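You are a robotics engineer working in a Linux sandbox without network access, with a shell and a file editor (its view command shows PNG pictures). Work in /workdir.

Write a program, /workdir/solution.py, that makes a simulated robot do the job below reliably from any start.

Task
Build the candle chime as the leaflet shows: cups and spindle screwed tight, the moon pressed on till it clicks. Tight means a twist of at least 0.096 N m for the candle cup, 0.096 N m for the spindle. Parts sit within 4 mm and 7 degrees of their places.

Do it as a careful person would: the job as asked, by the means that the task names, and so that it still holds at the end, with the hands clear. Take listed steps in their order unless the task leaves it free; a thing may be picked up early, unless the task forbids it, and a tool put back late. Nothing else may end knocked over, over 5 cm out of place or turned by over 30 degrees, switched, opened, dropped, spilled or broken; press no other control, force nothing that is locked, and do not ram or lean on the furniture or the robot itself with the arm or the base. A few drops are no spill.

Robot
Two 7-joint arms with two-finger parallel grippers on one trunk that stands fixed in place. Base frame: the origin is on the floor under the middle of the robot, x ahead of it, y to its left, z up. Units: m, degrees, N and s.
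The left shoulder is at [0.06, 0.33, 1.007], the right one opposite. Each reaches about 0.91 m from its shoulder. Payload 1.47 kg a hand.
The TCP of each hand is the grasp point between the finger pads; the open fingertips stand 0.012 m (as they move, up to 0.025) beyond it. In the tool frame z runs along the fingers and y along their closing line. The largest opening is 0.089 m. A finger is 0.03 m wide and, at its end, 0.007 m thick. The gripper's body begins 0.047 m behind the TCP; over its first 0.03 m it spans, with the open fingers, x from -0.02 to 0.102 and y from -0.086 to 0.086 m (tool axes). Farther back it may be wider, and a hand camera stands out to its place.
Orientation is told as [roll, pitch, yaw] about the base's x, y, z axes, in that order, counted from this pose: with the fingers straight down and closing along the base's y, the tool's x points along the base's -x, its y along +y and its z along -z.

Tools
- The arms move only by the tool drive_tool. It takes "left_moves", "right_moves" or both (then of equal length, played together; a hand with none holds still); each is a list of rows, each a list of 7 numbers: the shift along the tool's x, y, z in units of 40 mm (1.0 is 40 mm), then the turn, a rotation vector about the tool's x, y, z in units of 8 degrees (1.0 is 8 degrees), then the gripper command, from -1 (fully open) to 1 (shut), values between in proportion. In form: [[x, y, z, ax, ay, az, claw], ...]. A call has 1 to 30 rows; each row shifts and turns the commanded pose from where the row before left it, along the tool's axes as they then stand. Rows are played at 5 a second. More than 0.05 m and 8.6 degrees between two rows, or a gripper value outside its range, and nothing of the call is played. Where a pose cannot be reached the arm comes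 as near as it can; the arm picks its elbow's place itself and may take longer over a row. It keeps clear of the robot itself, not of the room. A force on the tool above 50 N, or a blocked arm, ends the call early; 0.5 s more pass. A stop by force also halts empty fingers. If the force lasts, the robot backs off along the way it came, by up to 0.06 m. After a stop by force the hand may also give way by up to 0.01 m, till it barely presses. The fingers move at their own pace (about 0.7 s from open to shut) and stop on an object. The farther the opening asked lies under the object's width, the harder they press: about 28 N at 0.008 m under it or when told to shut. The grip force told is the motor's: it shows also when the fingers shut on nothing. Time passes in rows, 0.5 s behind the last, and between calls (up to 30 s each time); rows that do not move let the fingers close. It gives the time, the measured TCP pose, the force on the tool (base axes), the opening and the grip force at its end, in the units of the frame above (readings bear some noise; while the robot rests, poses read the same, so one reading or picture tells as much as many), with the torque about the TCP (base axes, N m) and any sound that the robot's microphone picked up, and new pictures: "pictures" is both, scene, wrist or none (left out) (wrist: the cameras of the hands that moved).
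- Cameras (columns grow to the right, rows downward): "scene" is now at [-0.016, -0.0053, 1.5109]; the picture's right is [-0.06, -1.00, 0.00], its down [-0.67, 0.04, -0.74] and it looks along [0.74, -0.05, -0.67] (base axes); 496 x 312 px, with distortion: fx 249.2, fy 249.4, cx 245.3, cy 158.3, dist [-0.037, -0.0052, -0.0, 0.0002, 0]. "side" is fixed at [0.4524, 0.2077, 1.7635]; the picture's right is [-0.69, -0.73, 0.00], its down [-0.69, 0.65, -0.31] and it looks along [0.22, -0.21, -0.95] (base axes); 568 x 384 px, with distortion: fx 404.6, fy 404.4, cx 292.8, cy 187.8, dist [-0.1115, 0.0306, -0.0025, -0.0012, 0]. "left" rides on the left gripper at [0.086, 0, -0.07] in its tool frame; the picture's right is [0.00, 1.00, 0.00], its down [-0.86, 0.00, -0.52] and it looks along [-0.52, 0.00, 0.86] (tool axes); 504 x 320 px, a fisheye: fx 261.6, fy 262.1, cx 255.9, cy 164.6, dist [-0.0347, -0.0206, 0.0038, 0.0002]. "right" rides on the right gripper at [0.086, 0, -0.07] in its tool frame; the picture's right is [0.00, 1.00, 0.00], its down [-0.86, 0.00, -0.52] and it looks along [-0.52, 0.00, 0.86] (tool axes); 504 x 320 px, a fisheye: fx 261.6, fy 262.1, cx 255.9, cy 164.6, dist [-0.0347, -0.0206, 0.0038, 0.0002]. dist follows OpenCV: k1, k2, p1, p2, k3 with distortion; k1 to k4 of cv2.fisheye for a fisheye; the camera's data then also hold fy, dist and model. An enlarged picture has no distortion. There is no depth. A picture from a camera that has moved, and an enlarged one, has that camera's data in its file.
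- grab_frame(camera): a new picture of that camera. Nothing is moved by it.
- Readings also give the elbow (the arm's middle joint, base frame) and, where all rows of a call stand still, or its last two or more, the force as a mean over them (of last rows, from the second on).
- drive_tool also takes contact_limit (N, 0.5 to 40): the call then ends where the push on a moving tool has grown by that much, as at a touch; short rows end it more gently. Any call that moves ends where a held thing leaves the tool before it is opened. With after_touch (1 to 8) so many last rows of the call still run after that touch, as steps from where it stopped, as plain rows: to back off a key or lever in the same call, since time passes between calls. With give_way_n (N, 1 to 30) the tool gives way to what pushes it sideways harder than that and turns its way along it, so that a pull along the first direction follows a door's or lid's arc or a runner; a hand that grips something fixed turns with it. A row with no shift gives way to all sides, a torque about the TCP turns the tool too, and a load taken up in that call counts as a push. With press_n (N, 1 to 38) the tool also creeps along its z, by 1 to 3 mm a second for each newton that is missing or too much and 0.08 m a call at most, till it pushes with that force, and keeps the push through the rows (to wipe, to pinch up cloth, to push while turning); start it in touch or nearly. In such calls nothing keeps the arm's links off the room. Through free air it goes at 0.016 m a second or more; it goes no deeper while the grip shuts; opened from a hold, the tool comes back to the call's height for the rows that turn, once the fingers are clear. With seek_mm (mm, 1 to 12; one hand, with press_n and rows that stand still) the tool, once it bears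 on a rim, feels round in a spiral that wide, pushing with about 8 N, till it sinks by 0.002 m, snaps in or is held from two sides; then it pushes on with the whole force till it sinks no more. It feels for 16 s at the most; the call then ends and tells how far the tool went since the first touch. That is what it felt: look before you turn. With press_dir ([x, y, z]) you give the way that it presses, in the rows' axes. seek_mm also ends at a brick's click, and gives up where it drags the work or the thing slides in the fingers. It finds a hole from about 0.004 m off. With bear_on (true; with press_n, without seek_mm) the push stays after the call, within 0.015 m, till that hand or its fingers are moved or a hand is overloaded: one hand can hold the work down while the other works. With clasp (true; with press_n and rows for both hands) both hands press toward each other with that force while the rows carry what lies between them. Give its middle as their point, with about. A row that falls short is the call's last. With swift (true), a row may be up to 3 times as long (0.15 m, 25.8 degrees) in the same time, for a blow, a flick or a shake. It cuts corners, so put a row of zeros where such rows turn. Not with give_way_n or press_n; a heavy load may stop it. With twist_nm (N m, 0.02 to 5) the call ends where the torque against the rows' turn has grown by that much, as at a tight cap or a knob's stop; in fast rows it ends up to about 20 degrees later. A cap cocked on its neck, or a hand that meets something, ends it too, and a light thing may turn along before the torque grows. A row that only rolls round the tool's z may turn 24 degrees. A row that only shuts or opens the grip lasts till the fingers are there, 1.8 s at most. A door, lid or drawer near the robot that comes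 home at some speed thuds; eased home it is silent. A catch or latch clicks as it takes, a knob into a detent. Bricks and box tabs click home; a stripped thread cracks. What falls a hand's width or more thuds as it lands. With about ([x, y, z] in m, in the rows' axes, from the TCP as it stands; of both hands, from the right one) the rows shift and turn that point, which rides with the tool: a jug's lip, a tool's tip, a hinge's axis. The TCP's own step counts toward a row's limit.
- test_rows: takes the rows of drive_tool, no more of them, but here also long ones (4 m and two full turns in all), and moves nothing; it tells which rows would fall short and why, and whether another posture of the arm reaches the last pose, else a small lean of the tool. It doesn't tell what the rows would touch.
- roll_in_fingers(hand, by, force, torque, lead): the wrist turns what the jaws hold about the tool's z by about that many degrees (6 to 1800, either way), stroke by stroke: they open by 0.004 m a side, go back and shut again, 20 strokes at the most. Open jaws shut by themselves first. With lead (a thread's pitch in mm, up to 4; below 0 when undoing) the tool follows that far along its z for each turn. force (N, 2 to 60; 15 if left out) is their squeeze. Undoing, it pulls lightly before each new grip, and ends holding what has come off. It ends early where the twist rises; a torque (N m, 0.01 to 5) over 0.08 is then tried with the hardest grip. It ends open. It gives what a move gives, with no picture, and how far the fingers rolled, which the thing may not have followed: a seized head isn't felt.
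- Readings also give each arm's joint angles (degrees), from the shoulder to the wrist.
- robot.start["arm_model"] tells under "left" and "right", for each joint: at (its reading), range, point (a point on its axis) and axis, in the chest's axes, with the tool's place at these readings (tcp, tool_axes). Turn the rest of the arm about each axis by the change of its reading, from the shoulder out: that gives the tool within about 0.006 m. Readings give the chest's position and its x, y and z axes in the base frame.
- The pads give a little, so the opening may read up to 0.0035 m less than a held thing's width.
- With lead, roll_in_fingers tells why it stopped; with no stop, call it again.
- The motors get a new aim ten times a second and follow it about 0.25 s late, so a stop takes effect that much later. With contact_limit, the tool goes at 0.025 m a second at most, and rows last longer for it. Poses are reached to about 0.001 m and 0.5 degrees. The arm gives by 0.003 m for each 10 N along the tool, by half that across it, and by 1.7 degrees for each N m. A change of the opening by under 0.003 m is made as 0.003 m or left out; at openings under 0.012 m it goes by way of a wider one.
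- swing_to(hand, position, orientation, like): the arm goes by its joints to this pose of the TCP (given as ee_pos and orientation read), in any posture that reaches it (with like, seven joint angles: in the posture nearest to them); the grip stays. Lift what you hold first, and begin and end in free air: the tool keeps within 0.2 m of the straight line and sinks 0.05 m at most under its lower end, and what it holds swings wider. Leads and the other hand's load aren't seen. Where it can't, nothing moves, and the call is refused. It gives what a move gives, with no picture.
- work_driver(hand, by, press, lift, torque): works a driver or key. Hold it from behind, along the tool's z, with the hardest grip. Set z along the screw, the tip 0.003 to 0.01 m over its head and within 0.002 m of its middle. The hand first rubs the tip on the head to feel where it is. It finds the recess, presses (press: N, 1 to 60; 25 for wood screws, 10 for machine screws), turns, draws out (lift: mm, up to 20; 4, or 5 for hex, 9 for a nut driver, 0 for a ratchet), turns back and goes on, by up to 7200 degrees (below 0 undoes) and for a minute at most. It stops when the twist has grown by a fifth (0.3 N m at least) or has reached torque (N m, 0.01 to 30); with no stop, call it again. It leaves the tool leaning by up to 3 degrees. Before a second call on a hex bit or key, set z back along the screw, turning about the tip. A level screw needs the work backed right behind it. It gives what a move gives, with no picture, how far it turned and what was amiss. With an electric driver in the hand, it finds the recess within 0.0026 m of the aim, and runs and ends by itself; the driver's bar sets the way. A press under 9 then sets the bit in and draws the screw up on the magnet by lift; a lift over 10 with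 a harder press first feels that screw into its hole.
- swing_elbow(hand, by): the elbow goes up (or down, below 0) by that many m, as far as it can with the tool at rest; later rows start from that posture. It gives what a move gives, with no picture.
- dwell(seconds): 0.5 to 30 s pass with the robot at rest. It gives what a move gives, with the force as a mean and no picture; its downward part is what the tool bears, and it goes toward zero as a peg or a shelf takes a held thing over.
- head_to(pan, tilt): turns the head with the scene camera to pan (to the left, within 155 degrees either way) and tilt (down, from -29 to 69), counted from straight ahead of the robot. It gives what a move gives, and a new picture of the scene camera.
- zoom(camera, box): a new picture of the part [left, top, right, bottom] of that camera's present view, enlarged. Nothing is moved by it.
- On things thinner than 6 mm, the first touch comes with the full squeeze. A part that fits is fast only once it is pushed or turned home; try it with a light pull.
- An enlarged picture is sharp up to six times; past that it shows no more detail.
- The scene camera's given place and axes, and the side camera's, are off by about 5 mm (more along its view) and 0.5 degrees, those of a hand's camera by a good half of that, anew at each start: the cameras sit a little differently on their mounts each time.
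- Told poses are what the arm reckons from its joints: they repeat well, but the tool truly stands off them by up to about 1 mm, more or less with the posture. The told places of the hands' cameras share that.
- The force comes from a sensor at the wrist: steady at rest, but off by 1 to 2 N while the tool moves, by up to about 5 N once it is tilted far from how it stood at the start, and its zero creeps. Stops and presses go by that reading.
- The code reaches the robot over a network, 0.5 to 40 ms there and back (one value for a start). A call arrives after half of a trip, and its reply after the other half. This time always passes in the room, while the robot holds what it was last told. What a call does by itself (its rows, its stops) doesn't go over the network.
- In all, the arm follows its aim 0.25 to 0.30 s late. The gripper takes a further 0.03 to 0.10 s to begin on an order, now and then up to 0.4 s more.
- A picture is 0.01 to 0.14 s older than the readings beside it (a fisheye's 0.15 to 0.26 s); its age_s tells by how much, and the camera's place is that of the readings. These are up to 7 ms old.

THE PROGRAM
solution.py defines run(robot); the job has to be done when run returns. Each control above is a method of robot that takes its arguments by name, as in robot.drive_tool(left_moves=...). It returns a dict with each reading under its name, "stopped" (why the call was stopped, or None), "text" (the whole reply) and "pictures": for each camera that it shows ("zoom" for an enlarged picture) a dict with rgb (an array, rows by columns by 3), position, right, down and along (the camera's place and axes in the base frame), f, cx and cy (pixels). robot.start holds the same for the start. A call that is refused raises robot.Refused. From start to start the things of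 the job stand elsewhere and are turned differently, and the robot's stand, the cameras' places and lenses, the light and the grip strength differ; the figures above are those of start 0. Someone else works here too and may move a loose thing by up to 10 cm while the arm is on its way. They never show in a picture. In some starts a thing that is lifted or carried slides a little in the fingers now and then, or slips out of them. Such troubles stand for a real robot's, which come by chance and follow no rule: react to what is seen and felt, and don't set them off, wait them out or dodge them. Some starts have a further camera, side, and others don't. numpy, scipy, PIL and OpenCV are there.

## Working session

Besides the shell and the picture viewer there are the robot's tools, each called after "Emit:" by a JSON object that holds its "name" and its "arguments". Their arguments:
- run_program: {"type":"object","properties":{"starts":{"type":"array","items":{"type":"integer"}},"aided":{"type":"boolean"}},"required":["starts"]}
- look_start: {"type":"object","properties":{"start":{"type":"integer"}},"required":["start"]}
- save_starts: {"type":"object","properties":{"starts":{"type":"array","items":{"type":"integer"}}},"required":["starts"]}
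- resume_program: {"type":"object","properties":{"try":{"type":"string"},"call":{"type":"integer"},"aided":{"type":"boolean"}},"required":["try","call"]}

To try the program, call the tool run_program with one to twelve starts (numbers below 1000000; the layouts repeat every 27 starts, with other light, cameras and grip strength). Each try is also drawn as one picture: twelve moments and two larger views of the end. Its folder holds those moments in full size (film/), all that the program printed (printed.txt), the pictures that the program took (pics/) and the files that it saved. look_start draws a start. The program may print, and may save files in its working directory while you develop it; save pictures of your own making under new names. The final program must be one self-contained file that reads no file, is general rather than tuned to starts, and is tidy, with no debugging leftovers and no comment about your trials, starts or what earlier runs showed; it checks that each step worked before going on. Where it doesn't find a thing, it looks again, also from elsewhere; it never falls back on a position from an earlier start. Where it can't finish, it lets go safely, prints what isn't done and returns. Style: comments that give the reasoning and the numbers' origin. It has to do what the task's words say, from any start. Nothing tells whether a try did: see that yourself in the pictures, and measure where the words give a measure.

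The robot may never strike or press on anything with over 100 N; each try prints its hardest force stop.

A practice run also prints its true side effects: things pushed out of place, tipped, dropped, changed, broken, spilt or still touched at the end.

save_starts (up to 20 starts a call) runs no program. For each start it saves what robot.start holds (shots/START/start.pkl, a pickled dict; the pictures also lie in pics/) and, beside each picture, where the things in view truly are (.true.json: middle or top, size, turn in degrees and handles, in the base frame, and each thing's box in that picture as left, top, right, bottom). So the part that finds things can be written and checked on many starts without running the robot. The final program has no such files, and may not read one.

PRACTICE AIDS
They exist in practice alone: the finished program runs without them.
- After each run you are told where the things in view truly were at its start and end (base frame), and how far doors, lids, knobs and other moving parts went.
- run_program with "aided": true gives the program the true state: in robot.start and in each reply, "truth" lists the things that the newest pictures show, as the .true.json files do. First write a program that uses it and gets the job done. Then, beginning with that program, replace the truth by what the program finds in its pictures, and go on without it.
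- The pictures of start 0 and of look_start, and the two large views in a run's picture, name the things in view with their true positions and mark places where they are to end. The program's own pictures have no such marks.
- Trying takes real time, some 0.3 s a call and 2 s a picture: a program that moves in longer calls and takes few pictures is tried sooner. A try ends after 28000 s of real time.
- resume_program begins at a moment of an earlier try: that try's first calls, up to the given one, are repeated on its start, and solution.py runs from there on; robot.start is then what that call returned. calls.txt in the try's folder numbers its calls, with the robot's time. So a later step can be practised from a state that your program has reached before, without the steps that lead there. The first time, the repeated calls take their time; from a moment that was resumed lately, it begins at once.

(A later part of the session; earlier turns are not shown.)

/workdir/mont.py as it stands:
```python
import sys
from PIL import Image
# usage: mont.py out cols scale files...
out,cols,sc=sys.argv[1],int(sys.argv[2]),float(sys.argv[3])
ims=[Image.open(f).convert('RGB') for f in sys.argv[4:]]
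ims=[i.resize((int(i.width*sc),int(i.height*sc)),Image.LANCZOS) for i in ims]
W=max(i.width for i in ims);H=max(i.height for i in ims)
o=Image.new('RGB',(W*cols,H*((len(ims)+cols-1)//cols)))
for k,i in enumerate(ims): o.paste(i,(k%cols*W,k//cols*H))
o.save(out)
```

Emit:
{"name": "run_program", "arguments": {"starts": [0,1,2,8], "aided": true}}

```text
start 0: the program ran to its end; ended at 912 s after 445 calls; force stops 0; side effects: none; picture: runs/022_start0/film.png
truly, at the start (base frame, m): chime candle middle [0.587, 0.29, 0.798], turned -90.0 degrees; chime candle middle [0.637, 0.29, 0.798], turned -90.0 degrees; chime candle middle [0.687, 0.29, 0.798], turned -90.0 degrees; chime candle middle [0.737, 0.29, 0.798], turned -90.0 degrees; chime column middle [0.667, 0.22, 0.819], turned -90.0 degrees; bell bar middle [0.837, -0.04, 0.776], turned -90.0 degrees; dome bell middle [0.742, 0.109, 0.757], turned -17.0 degrees; dome bell middle [0.513, -0.139, 0.748], turned 46.0 degrees; star carrier middle [0.782, -0.255, 0.769], turned -90.0 degrees; star striker middle [0.582, -0.375, 0.8], turned -105.0 degrees; star striker middle [0.642, -0.375, 0.8], turned -85.0 degrees; star striker middle [0.702, -0.375, 0.8], turned -65.0 degrees; vane wheel middle [0.792, 0.2, 0.771], turned -90.0 degrees; candle cup middle [0.6, 0.361, 0.755], turned 58.0 degrees; candle cup middle [0.526, 0.143, 0.755], turned -19.0 degrees; candle cup middle [0.748, -0.374, 0.764], turned 23.0 degrees
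truly, at the end (base frame, m): chime candle middle [0.587, 0.29, 0.798], turned -90.0 degrees; chime candle middle [0.637, 0.29, 0.798], turned -90.0 degrees; chime candle middle [0.687, 0.29, 0.798], turned -90.0 degrees; chime candle middle [0.737, 0.29, 0.798], turned -90.0 degrees; chime column middle [0.692, -0.04, 0.825], turned 177.0 degrees; bell bar middle [0.692, -0.04, 0.894], turned -93.0 degrees; dome bell middle [0.694, 0.013, 0.893], turned -26.0 degrees; dome bell middle [0.691, -0.092, 0.893], turned -91.0 degrees; star carrier middle [0.702, -0.056, 0.962], turned -148.0 degrees; star striker middle [0.733, -0.105, 0.95], turned -150.0 degrees; star striker middle [0.729, 0.029, 0.95], turned -149.0 degrees; star striker middle [0.613, -0.043, 0.95], turned 31.0 degrees; vane wheel middle [0.693, -0.04, 0.981], turned -133.0 degrees; candle cup middle [0.6, 0.361, 0.755], turned 58.0 degrees; candle cup middle [0.526, 0.143, 0.755], turned -19.0 degrees; candle cup middle [0.748, -0.374, 0.764], turned 22.0 degrees
built 10 t 911.8 calls 445 wall 1674

start 1: the program ran to its end; ended at 1048 s after 565 calls; force stops 0; side effects: none; picture: runs/022_start1/film.png
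truly, at the start (base frame, m): chime candle middle [0.587, 0.29, 0.798], turned -90.0 degrees; chime candle middle [0.637, 0.29, 0.798], turned -90.0 degrees; chime candle middle [0.687, 0.29, 0.798], turned -90.0 degrees; chime candle middle [0.737, 0.29, 0.798], turned -90.0 degrees; chime column middle [0.667, 0.22, 0.819], turned -90.0 degrees; bell bar middle [0.837, -0.04, 0.776], turned -90.0 degrees; dome bell middle [0.576, 0.14, 0.757], turned 57.0 degrees; dome bell middle [0.524, -0.114, 0.754], turned 9.0 degrees; star carrier middle [0.782, -0.255, 0.769], turned -90.0 degrees; star striker middle [0.582, -0.375, 0.8], turned -105.0 degrees; star striker middle [0.642, -0.375, 0.8], turned -85.0 degrees; star striker middle [0.702, -0.375, 0.8], turned -65.0 degrees; vane wheel middle [0.792, 0.2, 0.771], turned -90.0 degrees; candle cup middle [0.823, 0.29, 0.764], turned 131.0 degrees; candle cup middle [0.637, -0.182, 0.764], turned 176.0 degrees; candle cup middle [0.563, -0.165, 0.764], turned -111.0 degrees
truly, at the end (base frame, m): chime candle middle [0.587, 0.29, 0.798], turned -90.0 degrees; chime candle middle [0.637, 0.29, 0.798], turned -90.0 degrees; chime candle middle [0.687, 0.29, 0.798], turned -90.0 degrees; chime candle middle [0.737, 0.29, 0.798], turned -90.0 degrees; chime column middle [0.692, -0.039, 0.825], turned -4.0 degrees; bell bar middle [0.691, -0.039, 0.894], turned -95.0 degrees; dome bell middle [0.696, 0.013, 0.893], turned 86.0 degrees; dome bell middle [0.686, -0.091, 0.893], turned -94.0 degrees; star carrier middle [0.7, -0.022, 0.962], turned -28.0 degrees; star striker middle [0.732, -0.105, 0.95], turned -148.0 degrees; star striker middle [0.727, 0.029, 0.95], turned -149.0 degrees; star striker middle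 [0.614, -0.042, 0.95], turned 32.0 degrees; vane wheel middle [0.691, -0.04, 0.981], turned -135.0 degrees; candle cup middle [0.823, 0.29, 0.764], turned 131.0 degrees; candle cup middle [0.637, -0.182, 0.764], turned 175.0 degrees; candle cup middle [0.563, -0.165, 0.764], turned -112.0 degrees
built 10 t 1047.8 calls 565 wall 1997

start 2: the program ran to its end; ended at 572 s after 261 calls; force stops 0; side effects: chime spindle is still touched; picture: runs/022_start2/film.png
truly, at the start (base frame, m): chime candle middle [0.587, 0.34, 0.798], turned -90.0 degrees; chime candle middle [0.637, 0.34, 0.798], turned -90.0 degrees; chime candle middle [0.687, 0.34, 0.798], turned -90.0 degrees; chime candle middle [0.737, 0.34, 0.798], turned -90.0 degrees; chime column middle [0.667, 0.27, 0.819], turned -90.0 degrees; bell bar middle [0.837, 0.01, 0.776], turned -90.0 degrees; dome bell middle [0.509, 0.262, 0.748], turned -47.0 degrees; dome bell middle [0.527, -0.104, 0.754], turned 29.0 degrees; star carrier middle [0.782, -0.205, 0.769], turned -90.0 degrees; star striker middle [0.582, -0.325, 0.8], turned -105.0 degrees; star striker middle [0.642, -0.325, 0.8], turned -85.0 degrees; star striker middle [0.702, -0.325, 0.8], turned -65.0 degrees; vane wheel middle [0.792, 0.25, 0.771], turned -90.0 degrees; candle cup middle [0.536, 0.399, 0.755], turned -144.0 degrees; candle cup middle [0.695, 0.149, 0.764], turned 13.0 degrees; candle cup middle [0.577, -0.213, 0.764], turned 77.0 degrees
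truly, at the end (base frame, m): chime candle middle [0.587, 0.34, 0.798], turned -90.0 degrees; chime candle middle [0.637, 0.34, 0.798], turned -90.0 degrees; chime candle middle [0.687, 0.34, 0.798], turned -90.0 degrees; chime candle middle [0.737, 0.34, 0.798], turned -90.0 degrees; chime column middle [0.692, 0.01, 0.825], turned -5.0 degrees; bell bar middle [0.692, 0.011, 0.894], turned -95.0 degrees; dome bell middle [0.509, 0.262, 0.748], turned -47.0 degrees; dome bell middle [0.526, -0.104, 0.754], turned 28.0 degrees; star carrier middle [0.781, -0.205, 0.769], turned -90.0 degrees; star striker middle [0.582, -0.325, 0.8], turned -105.0 degrees; star striker middle [0.642, -0.325, 0.8], turned -85.0 degrees; star striker middle [0.702, -0.325, 0.8], turned -65.0 degrees; vane wheel middle [0.792, 0.25, 0.771], turned -90.0 degrees; candle cup middle [0.536, 0.399, 0.755], turned -144.0 degrees; candle cup middle [0.695, 0.149, 0.764], turned 13.0 degrees; candle cup middle [0.577, -0.213, 0.764], turned 77.0 degrees
nt(sweep / ROW[1]) + 2)[1:]))
    ~~~~~~~~~~~~~~~^^^^^^^^^^^^^^^^^^^^^^^^^^^^^^^^^^^^^^^^^^^^^^^^^^^^^^^^^^^^^^^^^^^^^^^^^^^
  File "solution.py", line 959, in set_fingers
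    return self.play([self.aim, *then], **limits)
           ~~~~~~~~~^^^^^^^^^^^^^^^^^^^^^^^^^^^^^
  File "solution.py", line 944, in play
    self.reading = self.robot.drive_tool(**{f"{self.name}_moves": rows[i:i + 30].tolist()}, **limits)
                   ~~~~~~~~~~~~~~~~~~~~~^^^^^^^^^^^^^^^^^^^^^^^^^^^^^^^^^^^^^^^^^^^^^^^^^^^^^^^^^^^^^
  File "solution.py", line 1699, in call
    out = f(**k); s.n += 1; s.t = out.get('t', s.t); s.truth = out.get('truth') or s.truth
           ~~~~~~~~~~~~^^
Refused: row 2 steps farther than a row can; nothing moved

built 3 t 572.3 calls 260 wall 1146

start 8: the program ran to its end; ended at 825 s after 383 calls; force stops 0; side effects: none; picture: runs/022_start8/film.png
truly, at the start (base frame, m): chime candle middle [0.587, 0.19, 0.798], turned -90.0 degrees; chime candle middle [0.637, 0.19, 0.798], turned -90.0 degrees; chime candle middle [0.687, 0.19, 0.798], turned -90.0 degrees; chime candle middle [0.737, 0.19, 0.798], turned -90.0 degrees; chime column middle [0.667, 0.12, 0.819], turned -90.0 degrees; bell bar middle [0.837, -0.14, 0.776], turned -90.0 degrees; dome bell middle [0.717, -0.008, 0.757], turned -49.0 degrees; dome bell middle [0.527, -0.366, 0.754], turned -123.0 degrees; star carrier middle [0.782, -0.355, 0.769], turned -90.0 degrees; star striker middle [0.582, -0.475, 0.8], turned -105.0 degrees; star striker middle [0.642, -0.475, 0.8], turned -85.0 degrees; vane wheel middle [0.792, 0.1, 0.771], turned -90.0 degrees; candle cup middle [0.728, 0.269, 0.755], turned 102.0 degrees; candle cup middle [0.685, 0.05, 0.764], turned 27.0 degrees; candle cup middle [0.681, -0.277, 0.764], turned 179.0 degrees; candle cup middle [0.603, -0.374, 0.764], turned 123.0 degrees
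truly, at the end (base frame, m): chime candle middle [0.587, 0.19, 0.798], turned -90.0 degrees; chime candle middle [0.637, 0.19, 0.798], turned -90.0 degrees; chime candle middle [0.687, 0.19, 0.798], turned -90.0 degrees; chime candle middle [0.737, 0.19, 0.798], turned -90.0 degrees; chime column middle [0.692, -0.14, 0.825], turned -4.0 degrees; bell bar middle [0.691, -0.14, 0.894], turned -96.0 degrees; dome bell middle [0.652, -0.024, 0.757], turned -47.0 degrees; dome bell middle [0.526, -0.366, 0.754], turned -124.0 degrees; star carrier middle [0.701, -0.122, 0.962], turned -28.0 degrees; star striker middle [0.732, -0.206, 0.95], turned 30.0 degrees; star striker middle [0.728, -0.071, 0.95], turned 32.0 degrees; star striker middle [0.614, -0.142, 0.95], turned 32.0 degrees; vane wheel middle [0.692, -0.14, 0.981], turned -136.0 degrees; candle cup middle [0.728, 0.269, 0.755], turned 102.0 degrees; candle cup middle [0.685, 0.05, 0.764], turned 27.0 degrees; candle cup middle [0.681, -0.277, 0.764], turned 179.0 degrees
part 4 call 254 TROUBLE the fingers shut to 27 mm on the bell
part 5 call 260 TROUBLE the bell is no longer where it was seen
built 10 t 825.2 calls 383 wall 1519
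```

```bash
cd /workdir; for s in 0 1; do echo; grep -E '## (stall|seated|check|plan|====|stroke|twist|refind|TROU)' runs/022_start$s/log.txt | sed -n '/part 3/,$p' | awk '/## stroke/{printf "%s/%s ", $3,$5; next} /## twist/{printf "[%s:%s] ", $3,$4; next} {print}' | cut -c1-900; done
```

```text
## ======== part 3 spindle
## refind spindle 0.74 [ 651.93 -300.8   808.25] tilt 0.9 moved [2.  0.6]
## plan spindle right w 24 cost 1.2 lean 37 head [-75.  70.] centre [ 0.    0.   10.87] op 40
## refind spindle 0.76 [ 651.94 -300.29  809.11] tilt 0.1 moved [0.9 0.8]
## seated 6.425188179284086 6.500000000000061 [-0.1  0.   3.5]
## check spindle 0.71 [-0.21  0.12  6.11] [-0.07 -0.04 -0.  ]
## plan spindle right w 9.7 cost 1.5 lean 24 head [ 79. -31.] centre [ 0.    0.   59.37] op 23
110/5.4 110/6.1 110/5.5 110/5.3 110/5.2 109/4.0 110/5.3 110/3.8 109/3.2 110/3.2 110/2.7 110/2.3 110/2.7 110/1.8 109/0.9 109/2.1 110/1.2 110/0.5 109/1.0 110/0.8 [4:0.031] [7:0.115] [9:0.138] [12:0.134] [14:0.137] [17:0.102] [19:0.096] [22:0.095] [24:0.065] [27:0.015] [29:0.048] [32:0.08] [34:0.09] [37:0.071] [39:0.118] [42:0.133] [44:0.085] [47:0.073] [49:0.067] [52:0.039] [54:-0.01] [57:0.0] [59:0.059] [62:0.076] [64:0.058] [67:0.095] [69:0.07] [72:0.065] [74:0.074] [77:0.09] [79:0.067] [82:0.03] [84:0.022] [87:0.006] [89:0.033] [92:0.058] [94:0.043] [97:0.093] [99:0.083] [102:0.071] [104:0.063] [107:0.04] [109:0.065] [112:0.023] 112/0.7 [8:0.026] [11:0.036] [13:0.101] [16:0.113] [18:0.105] [21:0.07] [23:0.081] [26:0.018] [28:0.044] [31:0.093] [33:0.1] [36:0.089] [38:0.12] [41:0.118] [43:0.088] [46:0.093] [48:0.069] [51:0.058] [53:0.046] [56:0.013] [58:0.038] [61:0.053] [63:0.086] [66:0.
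[3:0.018] [5:0.159] [8:0.158] [10:0.278] ## check spindle 0.65 [-0.13  1.6   0.04] [-0.51  0.    0.  ]
## ======== part 4 bell
## refind bell 0.38 [ 512.83 -139.22  748.63] tilt 8.4 moved [1.8 6. ]
## plan bell right w 35.5 cost 2.6 lean -29 head [  26. -108.] centre [0.   0.   7.45] op 50
## refind bell 0.45 [ 513.29 -139.34  748.9 ] tilt 0.9 moved [1.2 8.2]
## seated -0.006286180365411287 0.5372360887666572 [0.01 0.21 0.18]
## check bell 0.52 [ 0.36 -0.77  0.29] [-0.38 -1.08 -0.01]
## ======== part 5 bell
## refind bell 0.39 [741.73 108.58 756.23] tilt 8.2 moved [1.5 1.9]
## plan bell left w 35.5 cost 3.3 lean 24 head [-81. -63.] centre [0.   0.   7.66] op 52
## refind bell 0.46 [742.09 109.33 758.33] tilt 0.4 moved [2.1 8.5]
## plan bell left w 35.5 cost 1.1 lean 40 head [-69. -80.] centre [0.   0.   6.18] op 49
## refind bell 0.45 [742.11 109.31 758.39] tilt 0.5 moved [0.1 0.3]
## seated -1.2436728263405077 0.0 [0.47 0.8  2.59]
## check bell 0.61 [0.49 0.65 0.8 ] [ 1.1  -1.61  0.01]
## ======== part 6 star carrier
## plan star carrier right w 16 cost 0.7 lean 21 head [64.  3.] centre [ 0.    0.   11.03] op 31
## refind star carrier 0.9 [ 752.35 -237.77  768.2 ] tilt 0.2 moved [1.2 0.5]
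## seated 0.05518529400245706 0.0 [-0.08 -0.01  1.68]
## check star carrier 0.79 [-0.55 -0.35 -0.11] [ 0.05 -0.39 -1.46]
## ======== part 7 striker
## plan striker right w 2 cost 0.3 lean 27 head [75. 31.] centre [ 1.7   0.   83.82] op 16
## refind striker 0.73 [ 581.82 -375.5   799.77] tilt 0.2 moved [2.  0.9]
## seated -1.8785483170445927 0.0 [ 0.01 -0.18  0.24]
## check striker 0.69 [ 0.07 -3.2  -2.62] [-2.31  0.19 -2.33]
## ======== part 8 striker
## plan striker right w 2 cost 0.5 lean 33 head [97. 30.] centre [-2.22  0.   83.93] op 17
## refind striker 0.75 [ 642.21 -374.77  798.94] tilt 0.1 moved [2.8 1.8]
## seated -0.5535824254636612 0.0 [-0.07 -0.07  0.18]
## check striker 0.74 [-0.03  0.23  0.09] [-0.28 -0.22 -2.2 ]
## ======== part 9 striker
## plan striker right w 2 cost 0.1 lean 15 head [-58.  31.] centre [ 0.7   0.   83.77] op 17
## refind striker 0.66 [ 701.82 -374.94  799.14] tilt 0.4 moved [1.7 7. ]
## plan striker right w 2 cost 0.1 lean 16 head [-65.  31.] centre [ 0.72  0.   83.77] op 17
## refind striker 0.68 [ 701.71 -374.88  798.23] tilt 0.5 moved [0.9 0.1]
## seated -2.2203264683985924 0.0 [ 0.27  0.06 -0.06]
## check striker 0.69 [-0.13  0.49  0.11] [ 0.52  0.33 -0.98]
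## ======== part 10 vane wheel
## plan vane wheel left w 16 cost 0.2 lean 32 head [ 35. -12.] centre [ 0.    0.   15.49] op 31
## refind vane wheel 0.89 [792.06 197.41 771.84] tilt 0.6 moved [2.5 0.5]
## seated 0.3458613512559716 0.0009387137973604354 [-0.28  0.31  2.43]
## check vane wheel 0.73 [ 0.36  0.27 -0.48] [0.   0.28 1.35]

## ======== part 3 spindle
## refind spindle 0.83 [ 651.98 -299.99  809.32] tilt 0.3 moved [1.3 0.7]
## plan spindle right w 24 cost 0.8 lean 38 head [-58.  73.] centre [ 0.    0.   10.28] op 37
## refind spindle 0.75 [ 652.26 -300.47  808.76] tilt 0.1 moved [0.7 0.3]
## seated 6.3386170590032025 6.500000000000061 [-0.06  0.18  3.31]
## check spindle 0.7 [-0.13 -0.    5.66] [-0.06  0.12  0.  ]
## plan spindle right w 9.7 cost 1.4 lean 26 head [ 85. -35.] centre [ 0.    0.   59.82] op 23
120/5.6 120/6.5 120/6.9 120/5.3 [110:-0.02] [113:-0.023] [115:-0.008] [118:-0.031] [120:-0.024] [123:-0.011] 123/4.5 120/4.5 [70:0.026] [72:0.015] [75:-0.003] [77:0.013] [80:0.039] [82:0.025] [85:0.027] [87:0.022] [90:0.006] [92:0.015] [95:0.023] [97:0.023] [100:-0.005] [102:0.002] [105:0.007] [107:-0.01] [110:-0.014] [112:-0.01] [115:-0.006] [117:-0.008] [120:-0.023] [122:-0.027] 122/4.4 [71:0.019] [73:0.038] [76:0.011] [78:0.023] [81:0.026] [83:0.022] [86:0.017] [88:0.024] [91:0.014] [93:0.02] [96:0.016] [98:0.007] [101:0.009] [103:-0.007] [106:0.006] [108:-0.013] [111:-0.01] [113:-0.017] [116:-0.033] [118:-0.027] [121:-0.043] 121/4.0 120/3.6 120/2.7 120/1.7 120/2.1 [94:-0.007] [97:-0.022] [99:-0.015] [102:-0.03] [104:-0.024] [107:-0.011] [109:-0.015] [112:-0.022] [114:-0.038] [117:-0.029] [119:-0.028] [122:-0.024] 121/1.9 120/1.8 [67:-0.0] [70:-0.015] [72:-0.013] [75:-0.029] [77:-0.01
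[3:-0.006] [6:-0.007] [8:0.074] [11:0.012] [13:0.042] [16:0.043] [18:0.156] [21:0.186] ## check spindle 0.66 [ 0.12  2.53 -0.51] [-0.99  0.03 -0.  ]
## ======== part 4 bell
## refind bell 0.51 [ 522.34 -113.71  754.05] tilt 16.6 moved [5.1 3.9]
## plan bell right w 35.5 cost 0.2 lean -27 head [   5. -101.] centre [0.   0.   5.37] op 51
## refind bell 0.51 [ 522.66 -113.73  753.33] tilt 16.5 moved [1.4 7.5]
## plan bell right w 35.5 cost 1.1 lean 15 head [177.  78.] centre [0.  0.  5.2] op 47
## refind bell 0.45 [ 522.34 -113.78  752.95] tilt 16.3 moved [0.5 0.5]
## stall 0.5783150105941117 [0.07 0.05 0.81]
## seated 0.5783150105941117 0.3372968477383109 [0.1  0.13 0.55]
## check bell 0.6 [0.45 0.55 1.44] [ 0.82  1.32 -0.  ]
## ======== part 5 bell
## refind bell 0.5 [576.43 139.9  757.63] tilt 7.7 moved [2.8 5.5]
## plan bell left w 35.5 cost 1.0 lean 32 head [-107.  -79.] centre [0.   0.   6.09] op 47
## refind bell 0.53 [576.01 140.06 757.24] tilt 0.9 moved [1.2 7.6]
## stall -0.5109650712832974 [-0.09  0.12  0.94]
## seated -0.5109650712832974 0.04379875842430714 [-0.1   0.08  0.85]
## check bell 0.62 [0.59 0.22 0.63] [1.77 0.35 0.01]
## ======== part 6 star carrier
## plan star carrier right w 16 cost 0.7 lean 21 head [-51.   7.] centre [ 0.    0.   10.99] op 29
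## refind star carrier 0.89 [ 751.87 -238.3   767.67] tilt 0.1 moved [0.9 0.2]
## seated 0.1692100886519811 0.0 [-0.08  0.01  2.81]
## check star carrier 0.78 [-0.7  -0.3   0.05] [-0.    0.09  0.01]
## ======== part 7 striker
## plan striker right w 2 cost 0.3 lean 26 head [73. 31.] centre [ 1.67  0.   83.83] op 16
## refind striker 0.76 [ 581.51 -374.38  799.57] tilt 0.3 moved [1.1 2.3]
## seated -1.712970729703528 0.0 [ 0.08 -0.09  0.03]
## check striker 0.69 [-1.12 -0.58  0.18] [-0.15  1.07  0.26]
## ======== part 8 striker
## plan striker right w 2 cost 0.5 lean 33 head [95. 31.] centre [-2.3   0.   84.07] op 16
## refind striker 0.76 [ 641.56 -374.18  798.95] tilt 0.4 moved [1.5 0.4]
## seated -2.079309631044926 0.0 [-0.06  0.04 -0.02]
## check striker 0.75 [ 0.73 -0.31 -0.07] [-0.26 -0.07 -1.62]
## ======== part 9 striker
## plan striker right w 2 cost 0.1 lean 15 head [-65.  32.] centre [ 0.64  0.   83.77] op 16
## refind striker 0.75 [ 701.61 -375.1   799.73] tilt 0.2 moved [0.7 0.3]
## seated -1.5401676255987207 0.0 [ 0.05 -0.18  0.1 ]
## check striker 0.76 [-0.14  0.55 -0.01] [ 0.14 -0.38 -0.2 ]
## ======== part 10 vane wheel
## plan vane wheel left w 16 cost 0.2 lean 32 head [ 34. -12.] centre [ 0.    0.   15.35] op 30
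## refind vane wheel 0.89 [792.06 200.67 769.89] tilt 0.2 moved [0.7 0.3]
## stall 0.7818470005807667 [-0.04  0.07  1.03]
## seated 0.7818470005807667 0.0 [-0.03  0.07  0.75]
## check vane wheel 0.78 [-0.48 -0.36 -0.49] [-0.06  0.15 -0.05]
```

```bash
cd /workdir; sed -n '/part 4/,/part 6/p' runs/022_start8/log.txt | cut -c1-250; ls runs/022_start8/v02*; echo; grep -E '## (stall|seated|check|plan|====|stroke|twist|refind|TROU)' runs/022_start2/log.txt | sed -n '/part 3/,$p' | awk '/## stroke/{printf "%s/%s ", $3,$5; next} /## twist/{printf "[%s:%s] ", $3,$4; next} {print}' | cut -c1-1500; tail -8 runs/022_start2/log.txt | cut -c1-250
```

```text
## ======== part 4 bell
245 t 558.6 r 19  p [0.7068, -0.024, 0.8325] F [0.68, -0.06, -0.07] T [-0.01, 0.01, 0.0] w 0.0395 j [21, 50, 18, 73, -54, 56, -17]  
246 zoom {'camera': 'right', 'box': [150, 65, 257, 160]}
## refind bell 0.48 [716.25  -7.07 758.27] tilt 5.7 moved [2.1 5.9]
## plan bell right w 35.5 cost 2.5 lean 28 head [-31.  57.] centre [0.   0.   7.38] op 52
247 t 578.4 r 1  p [0.7067, -0.0239, 0.8326] F [0.23, -0.06, -0.22] T [-0.01, 0.0, 0.0] w 0.0517 j [21, 50, 18, 73, -54, 56, -17]  
248 t 582.9 r 19  p [0.6918, -0.0005, 0.8305] F [0.36, -0.39, -0.12] T [0.04, 0.01, 0.03] w 0.0517 j [28, 46, 6, 79, -40, 44, 91]  
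249 zoom {'camera': 'right', 'box': [217, 131, 304, 218]}
## refind bell 0.55 [716.65  -7.14 757.97] tilt 0.6 moved [0.8 5.4]
250 t 584.3 r 1  p [0.6978, 0.0034, 0.8219] F [-0.1, -0.6, -0.3] T [0.03, -0.03, 0.04] w 0.0517 j [30, 52, 6, 69, -39, 53, 87]  
251 t 587.3 r 12 {'contact_limit': 5} p [0.7182, -0.009, 0.7811] F [0.1, -0.1, 0.2] T [0.01, 0.01, 0.0] w 0.0517 j [29, 58, 5, 65, -40, 50, 86]  
252 t 588.5 r 1  p [0.7181, -0.0089, 0.781] F [0.06, -0.13, 0.18] T [0.03, 0.0, 0.01] w 0.0268 j [29, 58, 5, 65, -40, 50, 86]  
253 t 589.4 r 1  p [0.7181, -0.0088, 0.781] F [0.07, -0.14, 0.18] T [0.02, 0.02, 0.0] w 0.0517 j [29, 58, 5, 65, -40, 50, 86]  
254 t 591.8 r 9  p [0.6953, 0.0043, 0.8293] F [0.2, -0.25, 0.19] T [0.03, 0.06, 0.01] w 0.0517 j [30, 51, 6, 70, -38, 53, 87]  
## TROUBLE the fingers shut to 27 mm on the bell
255 t 593.1 l 1  p [0.5904, 0.3957, 1.0482] F [0.21, 0.44, 0.23] T [-0.07, 0.04, 0.0] w 0.0441 j [2, 11, -10, 90, 2, 79, -8]  
256 t 594.3 l 2  p [0.5905, 0.3957, 1.1087] F [0.2, 0.3, 0.5] T [-0.04, 0.04, 0.0] w 0.0441 j [1, 13, -10, 78, 2, 89, -8]  
257 t 595.4 r 1  p [0.6952, 0.0043, 0.8293] F [0.24, -0.05, 0.28] T [-0.01, 0.05, -0.02] w 0.0655 j [30, 51, 6, 70, -38, 53, 87]  
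258 t 596.5 r 2  p [0.6702, 0.019, 0.8826] F [0.4, -0.7, 0.4] T [0.09, 0.08, 0.02] w 0.0655 j [32, 44, 7, 73, -37, 58, 86]  
## ======== part 5 bell
259 t 598.7 r 6  p [0.6093, -0.0035, 0.804] F [0.34, -0.07, 0.0] T [0.01, 0.07, 0.0] w 0.0655 j [38, 37, 0, 98, -52, 41, 118]  
260 zoom {'camera': 'right', 'box': [133, 54, 217, 127]}
## refind bell 0 [716.57  -6.46 758.54] tilt 1.5 moved [0.9 0.9]
## TROUBLE the bell is no longer where it was seen
261 t 600.0 l 1  p [0.5904, 0.3957, 1.1083] F [0.35, 0.19, 0.23] T [-0.03, 0.05, -0.01] w 0.058 j [1, 13, -10, 78, 2, 89, -8]  
262 t 601.0 l 2  p [0.5902, 0.3952, 1.1679] F [0.4, 0.6, 0.1] T [-0.09, 0.06, 0.01] w 0.058 j [0, 18, -10, 61, 3, 102, -8]  
263 t 602.0 r 1  p [0.6094, -0.0035, 0.8041] F [0.31, 0.03, 0.18] T [0.0, 0.05, -0.01] w 0.0796 j [38, 37, 0, 98, -52, 41, 118]  
264 t 603.1 r 2  p [0.5789, 0.0118, 0.8536] F [0.3, 0.1, 0.2] T [-0.02, 0.06, -0.02] w 0.0796 j [40, 30, 2, 102, -50, 46, 117]  
## ======== part 6 star carrier
runs/022_start8/v0232_measure.png
runs/022_start8/v0244_measure.png
runs/022_start8/v0246_refind.png
runs/022_start8/v0249_refind.png
runs/022_start8/v0260_refind.png
runs/022_start8/v0267_refind.png
runs/022_start8/v0275_measure.png
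runs/022_start8/v0278_measure.png
runs/022_start8/v0287_measure.png
runs/022_start8/v0290_refind.png
runs/022_start8/v0298_measure.png

## ======== part 3 spindle
## refind spindle 0.79 [ 651.5  -250.05  807.79] tilt 0.8 moved [1.9 0.7]
## plan spindle right w 24 cost 1.3 lean 39 head [-62.  79.] centre [ 0.    0.   11.32] op 39
## refind spindle 0.79 [ 651.78 -249.67  808.85] tilt 0.2 moved [1.1 0.6]
## seated 6.612000050368709 6.49999999999995 [ 0.53 -0.43  4.14]
## check spindle 0.62 [ 1.24 -0.52  6.58] [-0.63 -0.2   0.  ]
## plan spindle left w 9.7 cost 1.6 lean 27 head [ 33. -87.] centre [ 0.    0.   52.64] op 23
120/6.6 120/5.7 120/4.8 120/6.4 120/5.4 119/3.0 120/4.6 120/4.7 120/3.4 120/2.4 120/2.3 120/2.1 120/1.8 120/1.9 120/1.0 120/1.4 120/0.3 [111:-0.039] [114:0.021] [116:0.064] [119:0.075] [121:0.058] 121/1.9 [4:0.049] [7:0.038] [9:0.108] [12:0.079] [14:0.039] [17:0.033] [19:0.037] [22:0.061] [24:0.07] [27:0.072] [29:0.099] [32:0.101] [34:0.09] [37:0.094] [39:0.098] [42:0.045] [44:0.058] [47:0.04] [49:0.055] [52:0.042] [54:0.079] [57:0.082] [59:0.118] [62:0.111] [64:0.118] [67:0.082] [69:0.076] [72:0.045] [74:0.043] [77:0.028] [79:-0.001] [82:0.034] [84:0.057] [87:0.062] [89:0.095] [92:0.089] [94:0.046] [97:0.047] [99:0.033] [102:0.03] [104:0.015] [107:0.045] [109:0.002] [112:0.042] [114:0.043] [117:0.053] [119:0.069] [122:0.073] 121/-0.1 [3:0.036] [6:0.018] [8:0.091] [11:0.111] [13:0.108] [16:0.083] [18:0.058] [21:0.074] [23:0.066] [26:0.08] [28:0.11] [31:0.154] [33:0.125] [36:0.102] [38:0.127] [41:0.084] [43:0.085] [46:0.039] [48:0.031] [51:0.049] [53:0.046] [56:0.062] [58:0.079] [61:0.092] [63:0.093] [66:0.086] [68:0.06] [71:0.073] [73:0.034] [76:0.03] [78:-0.011] [81:0.039] [83:0.051] [86:0.042] [88:0.055] [91:0.06] [93:0.07] [96:0.067] [98:0.045] [101:0.046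] [103:0.012] [106:0.001] [108:0.002] [111:0.022] [113:0.051] [116:0.033] [118:0.079] [121:0.086] 120/-0.0 
## twist 113 0.051
258 t 568.8 l 4  p [0.6904, 0.0224, 0.9423] F [-0.59, -0.38, 0.7] T [-0.01, 0.1, 0.06] w 0.0096 j [0, 43, 30, 72, 4, 57, -64]  
## twist 116 0.033
259 t 571.0 l 4  p [0.6909, 0.0222, 0.9423] F [-0.35, 0.11, 0.19] T [0.08, -0.03, 0.11] w 0.0096 j [0, 44, 31, 70, 4, 59, -66]  
## twist 118 0.079
260 t 572.3 l 4  p [0.6914, 0.0223, 0.9422] F [-0.08, 0.33, 0.11] T [-0.01, -0.03, 0.12] w 0.01 j [0, 45, 31, 68, 3, 61, -68]  
## twist 121 0.086
## stroke 120 z -0.0 [-0.2  0.3  0. ]
```

```bash
cd /workdir; python mont.py o.png 3 0.8 runs/022_start8/v0246_refind.png runs/022_start8/v0249_refind.png runs/022_start8/v0260_refind.png; python -c "
from PIL import Image; print(Image.open('o.png').size)"
```

```text
(2418, 403)
```

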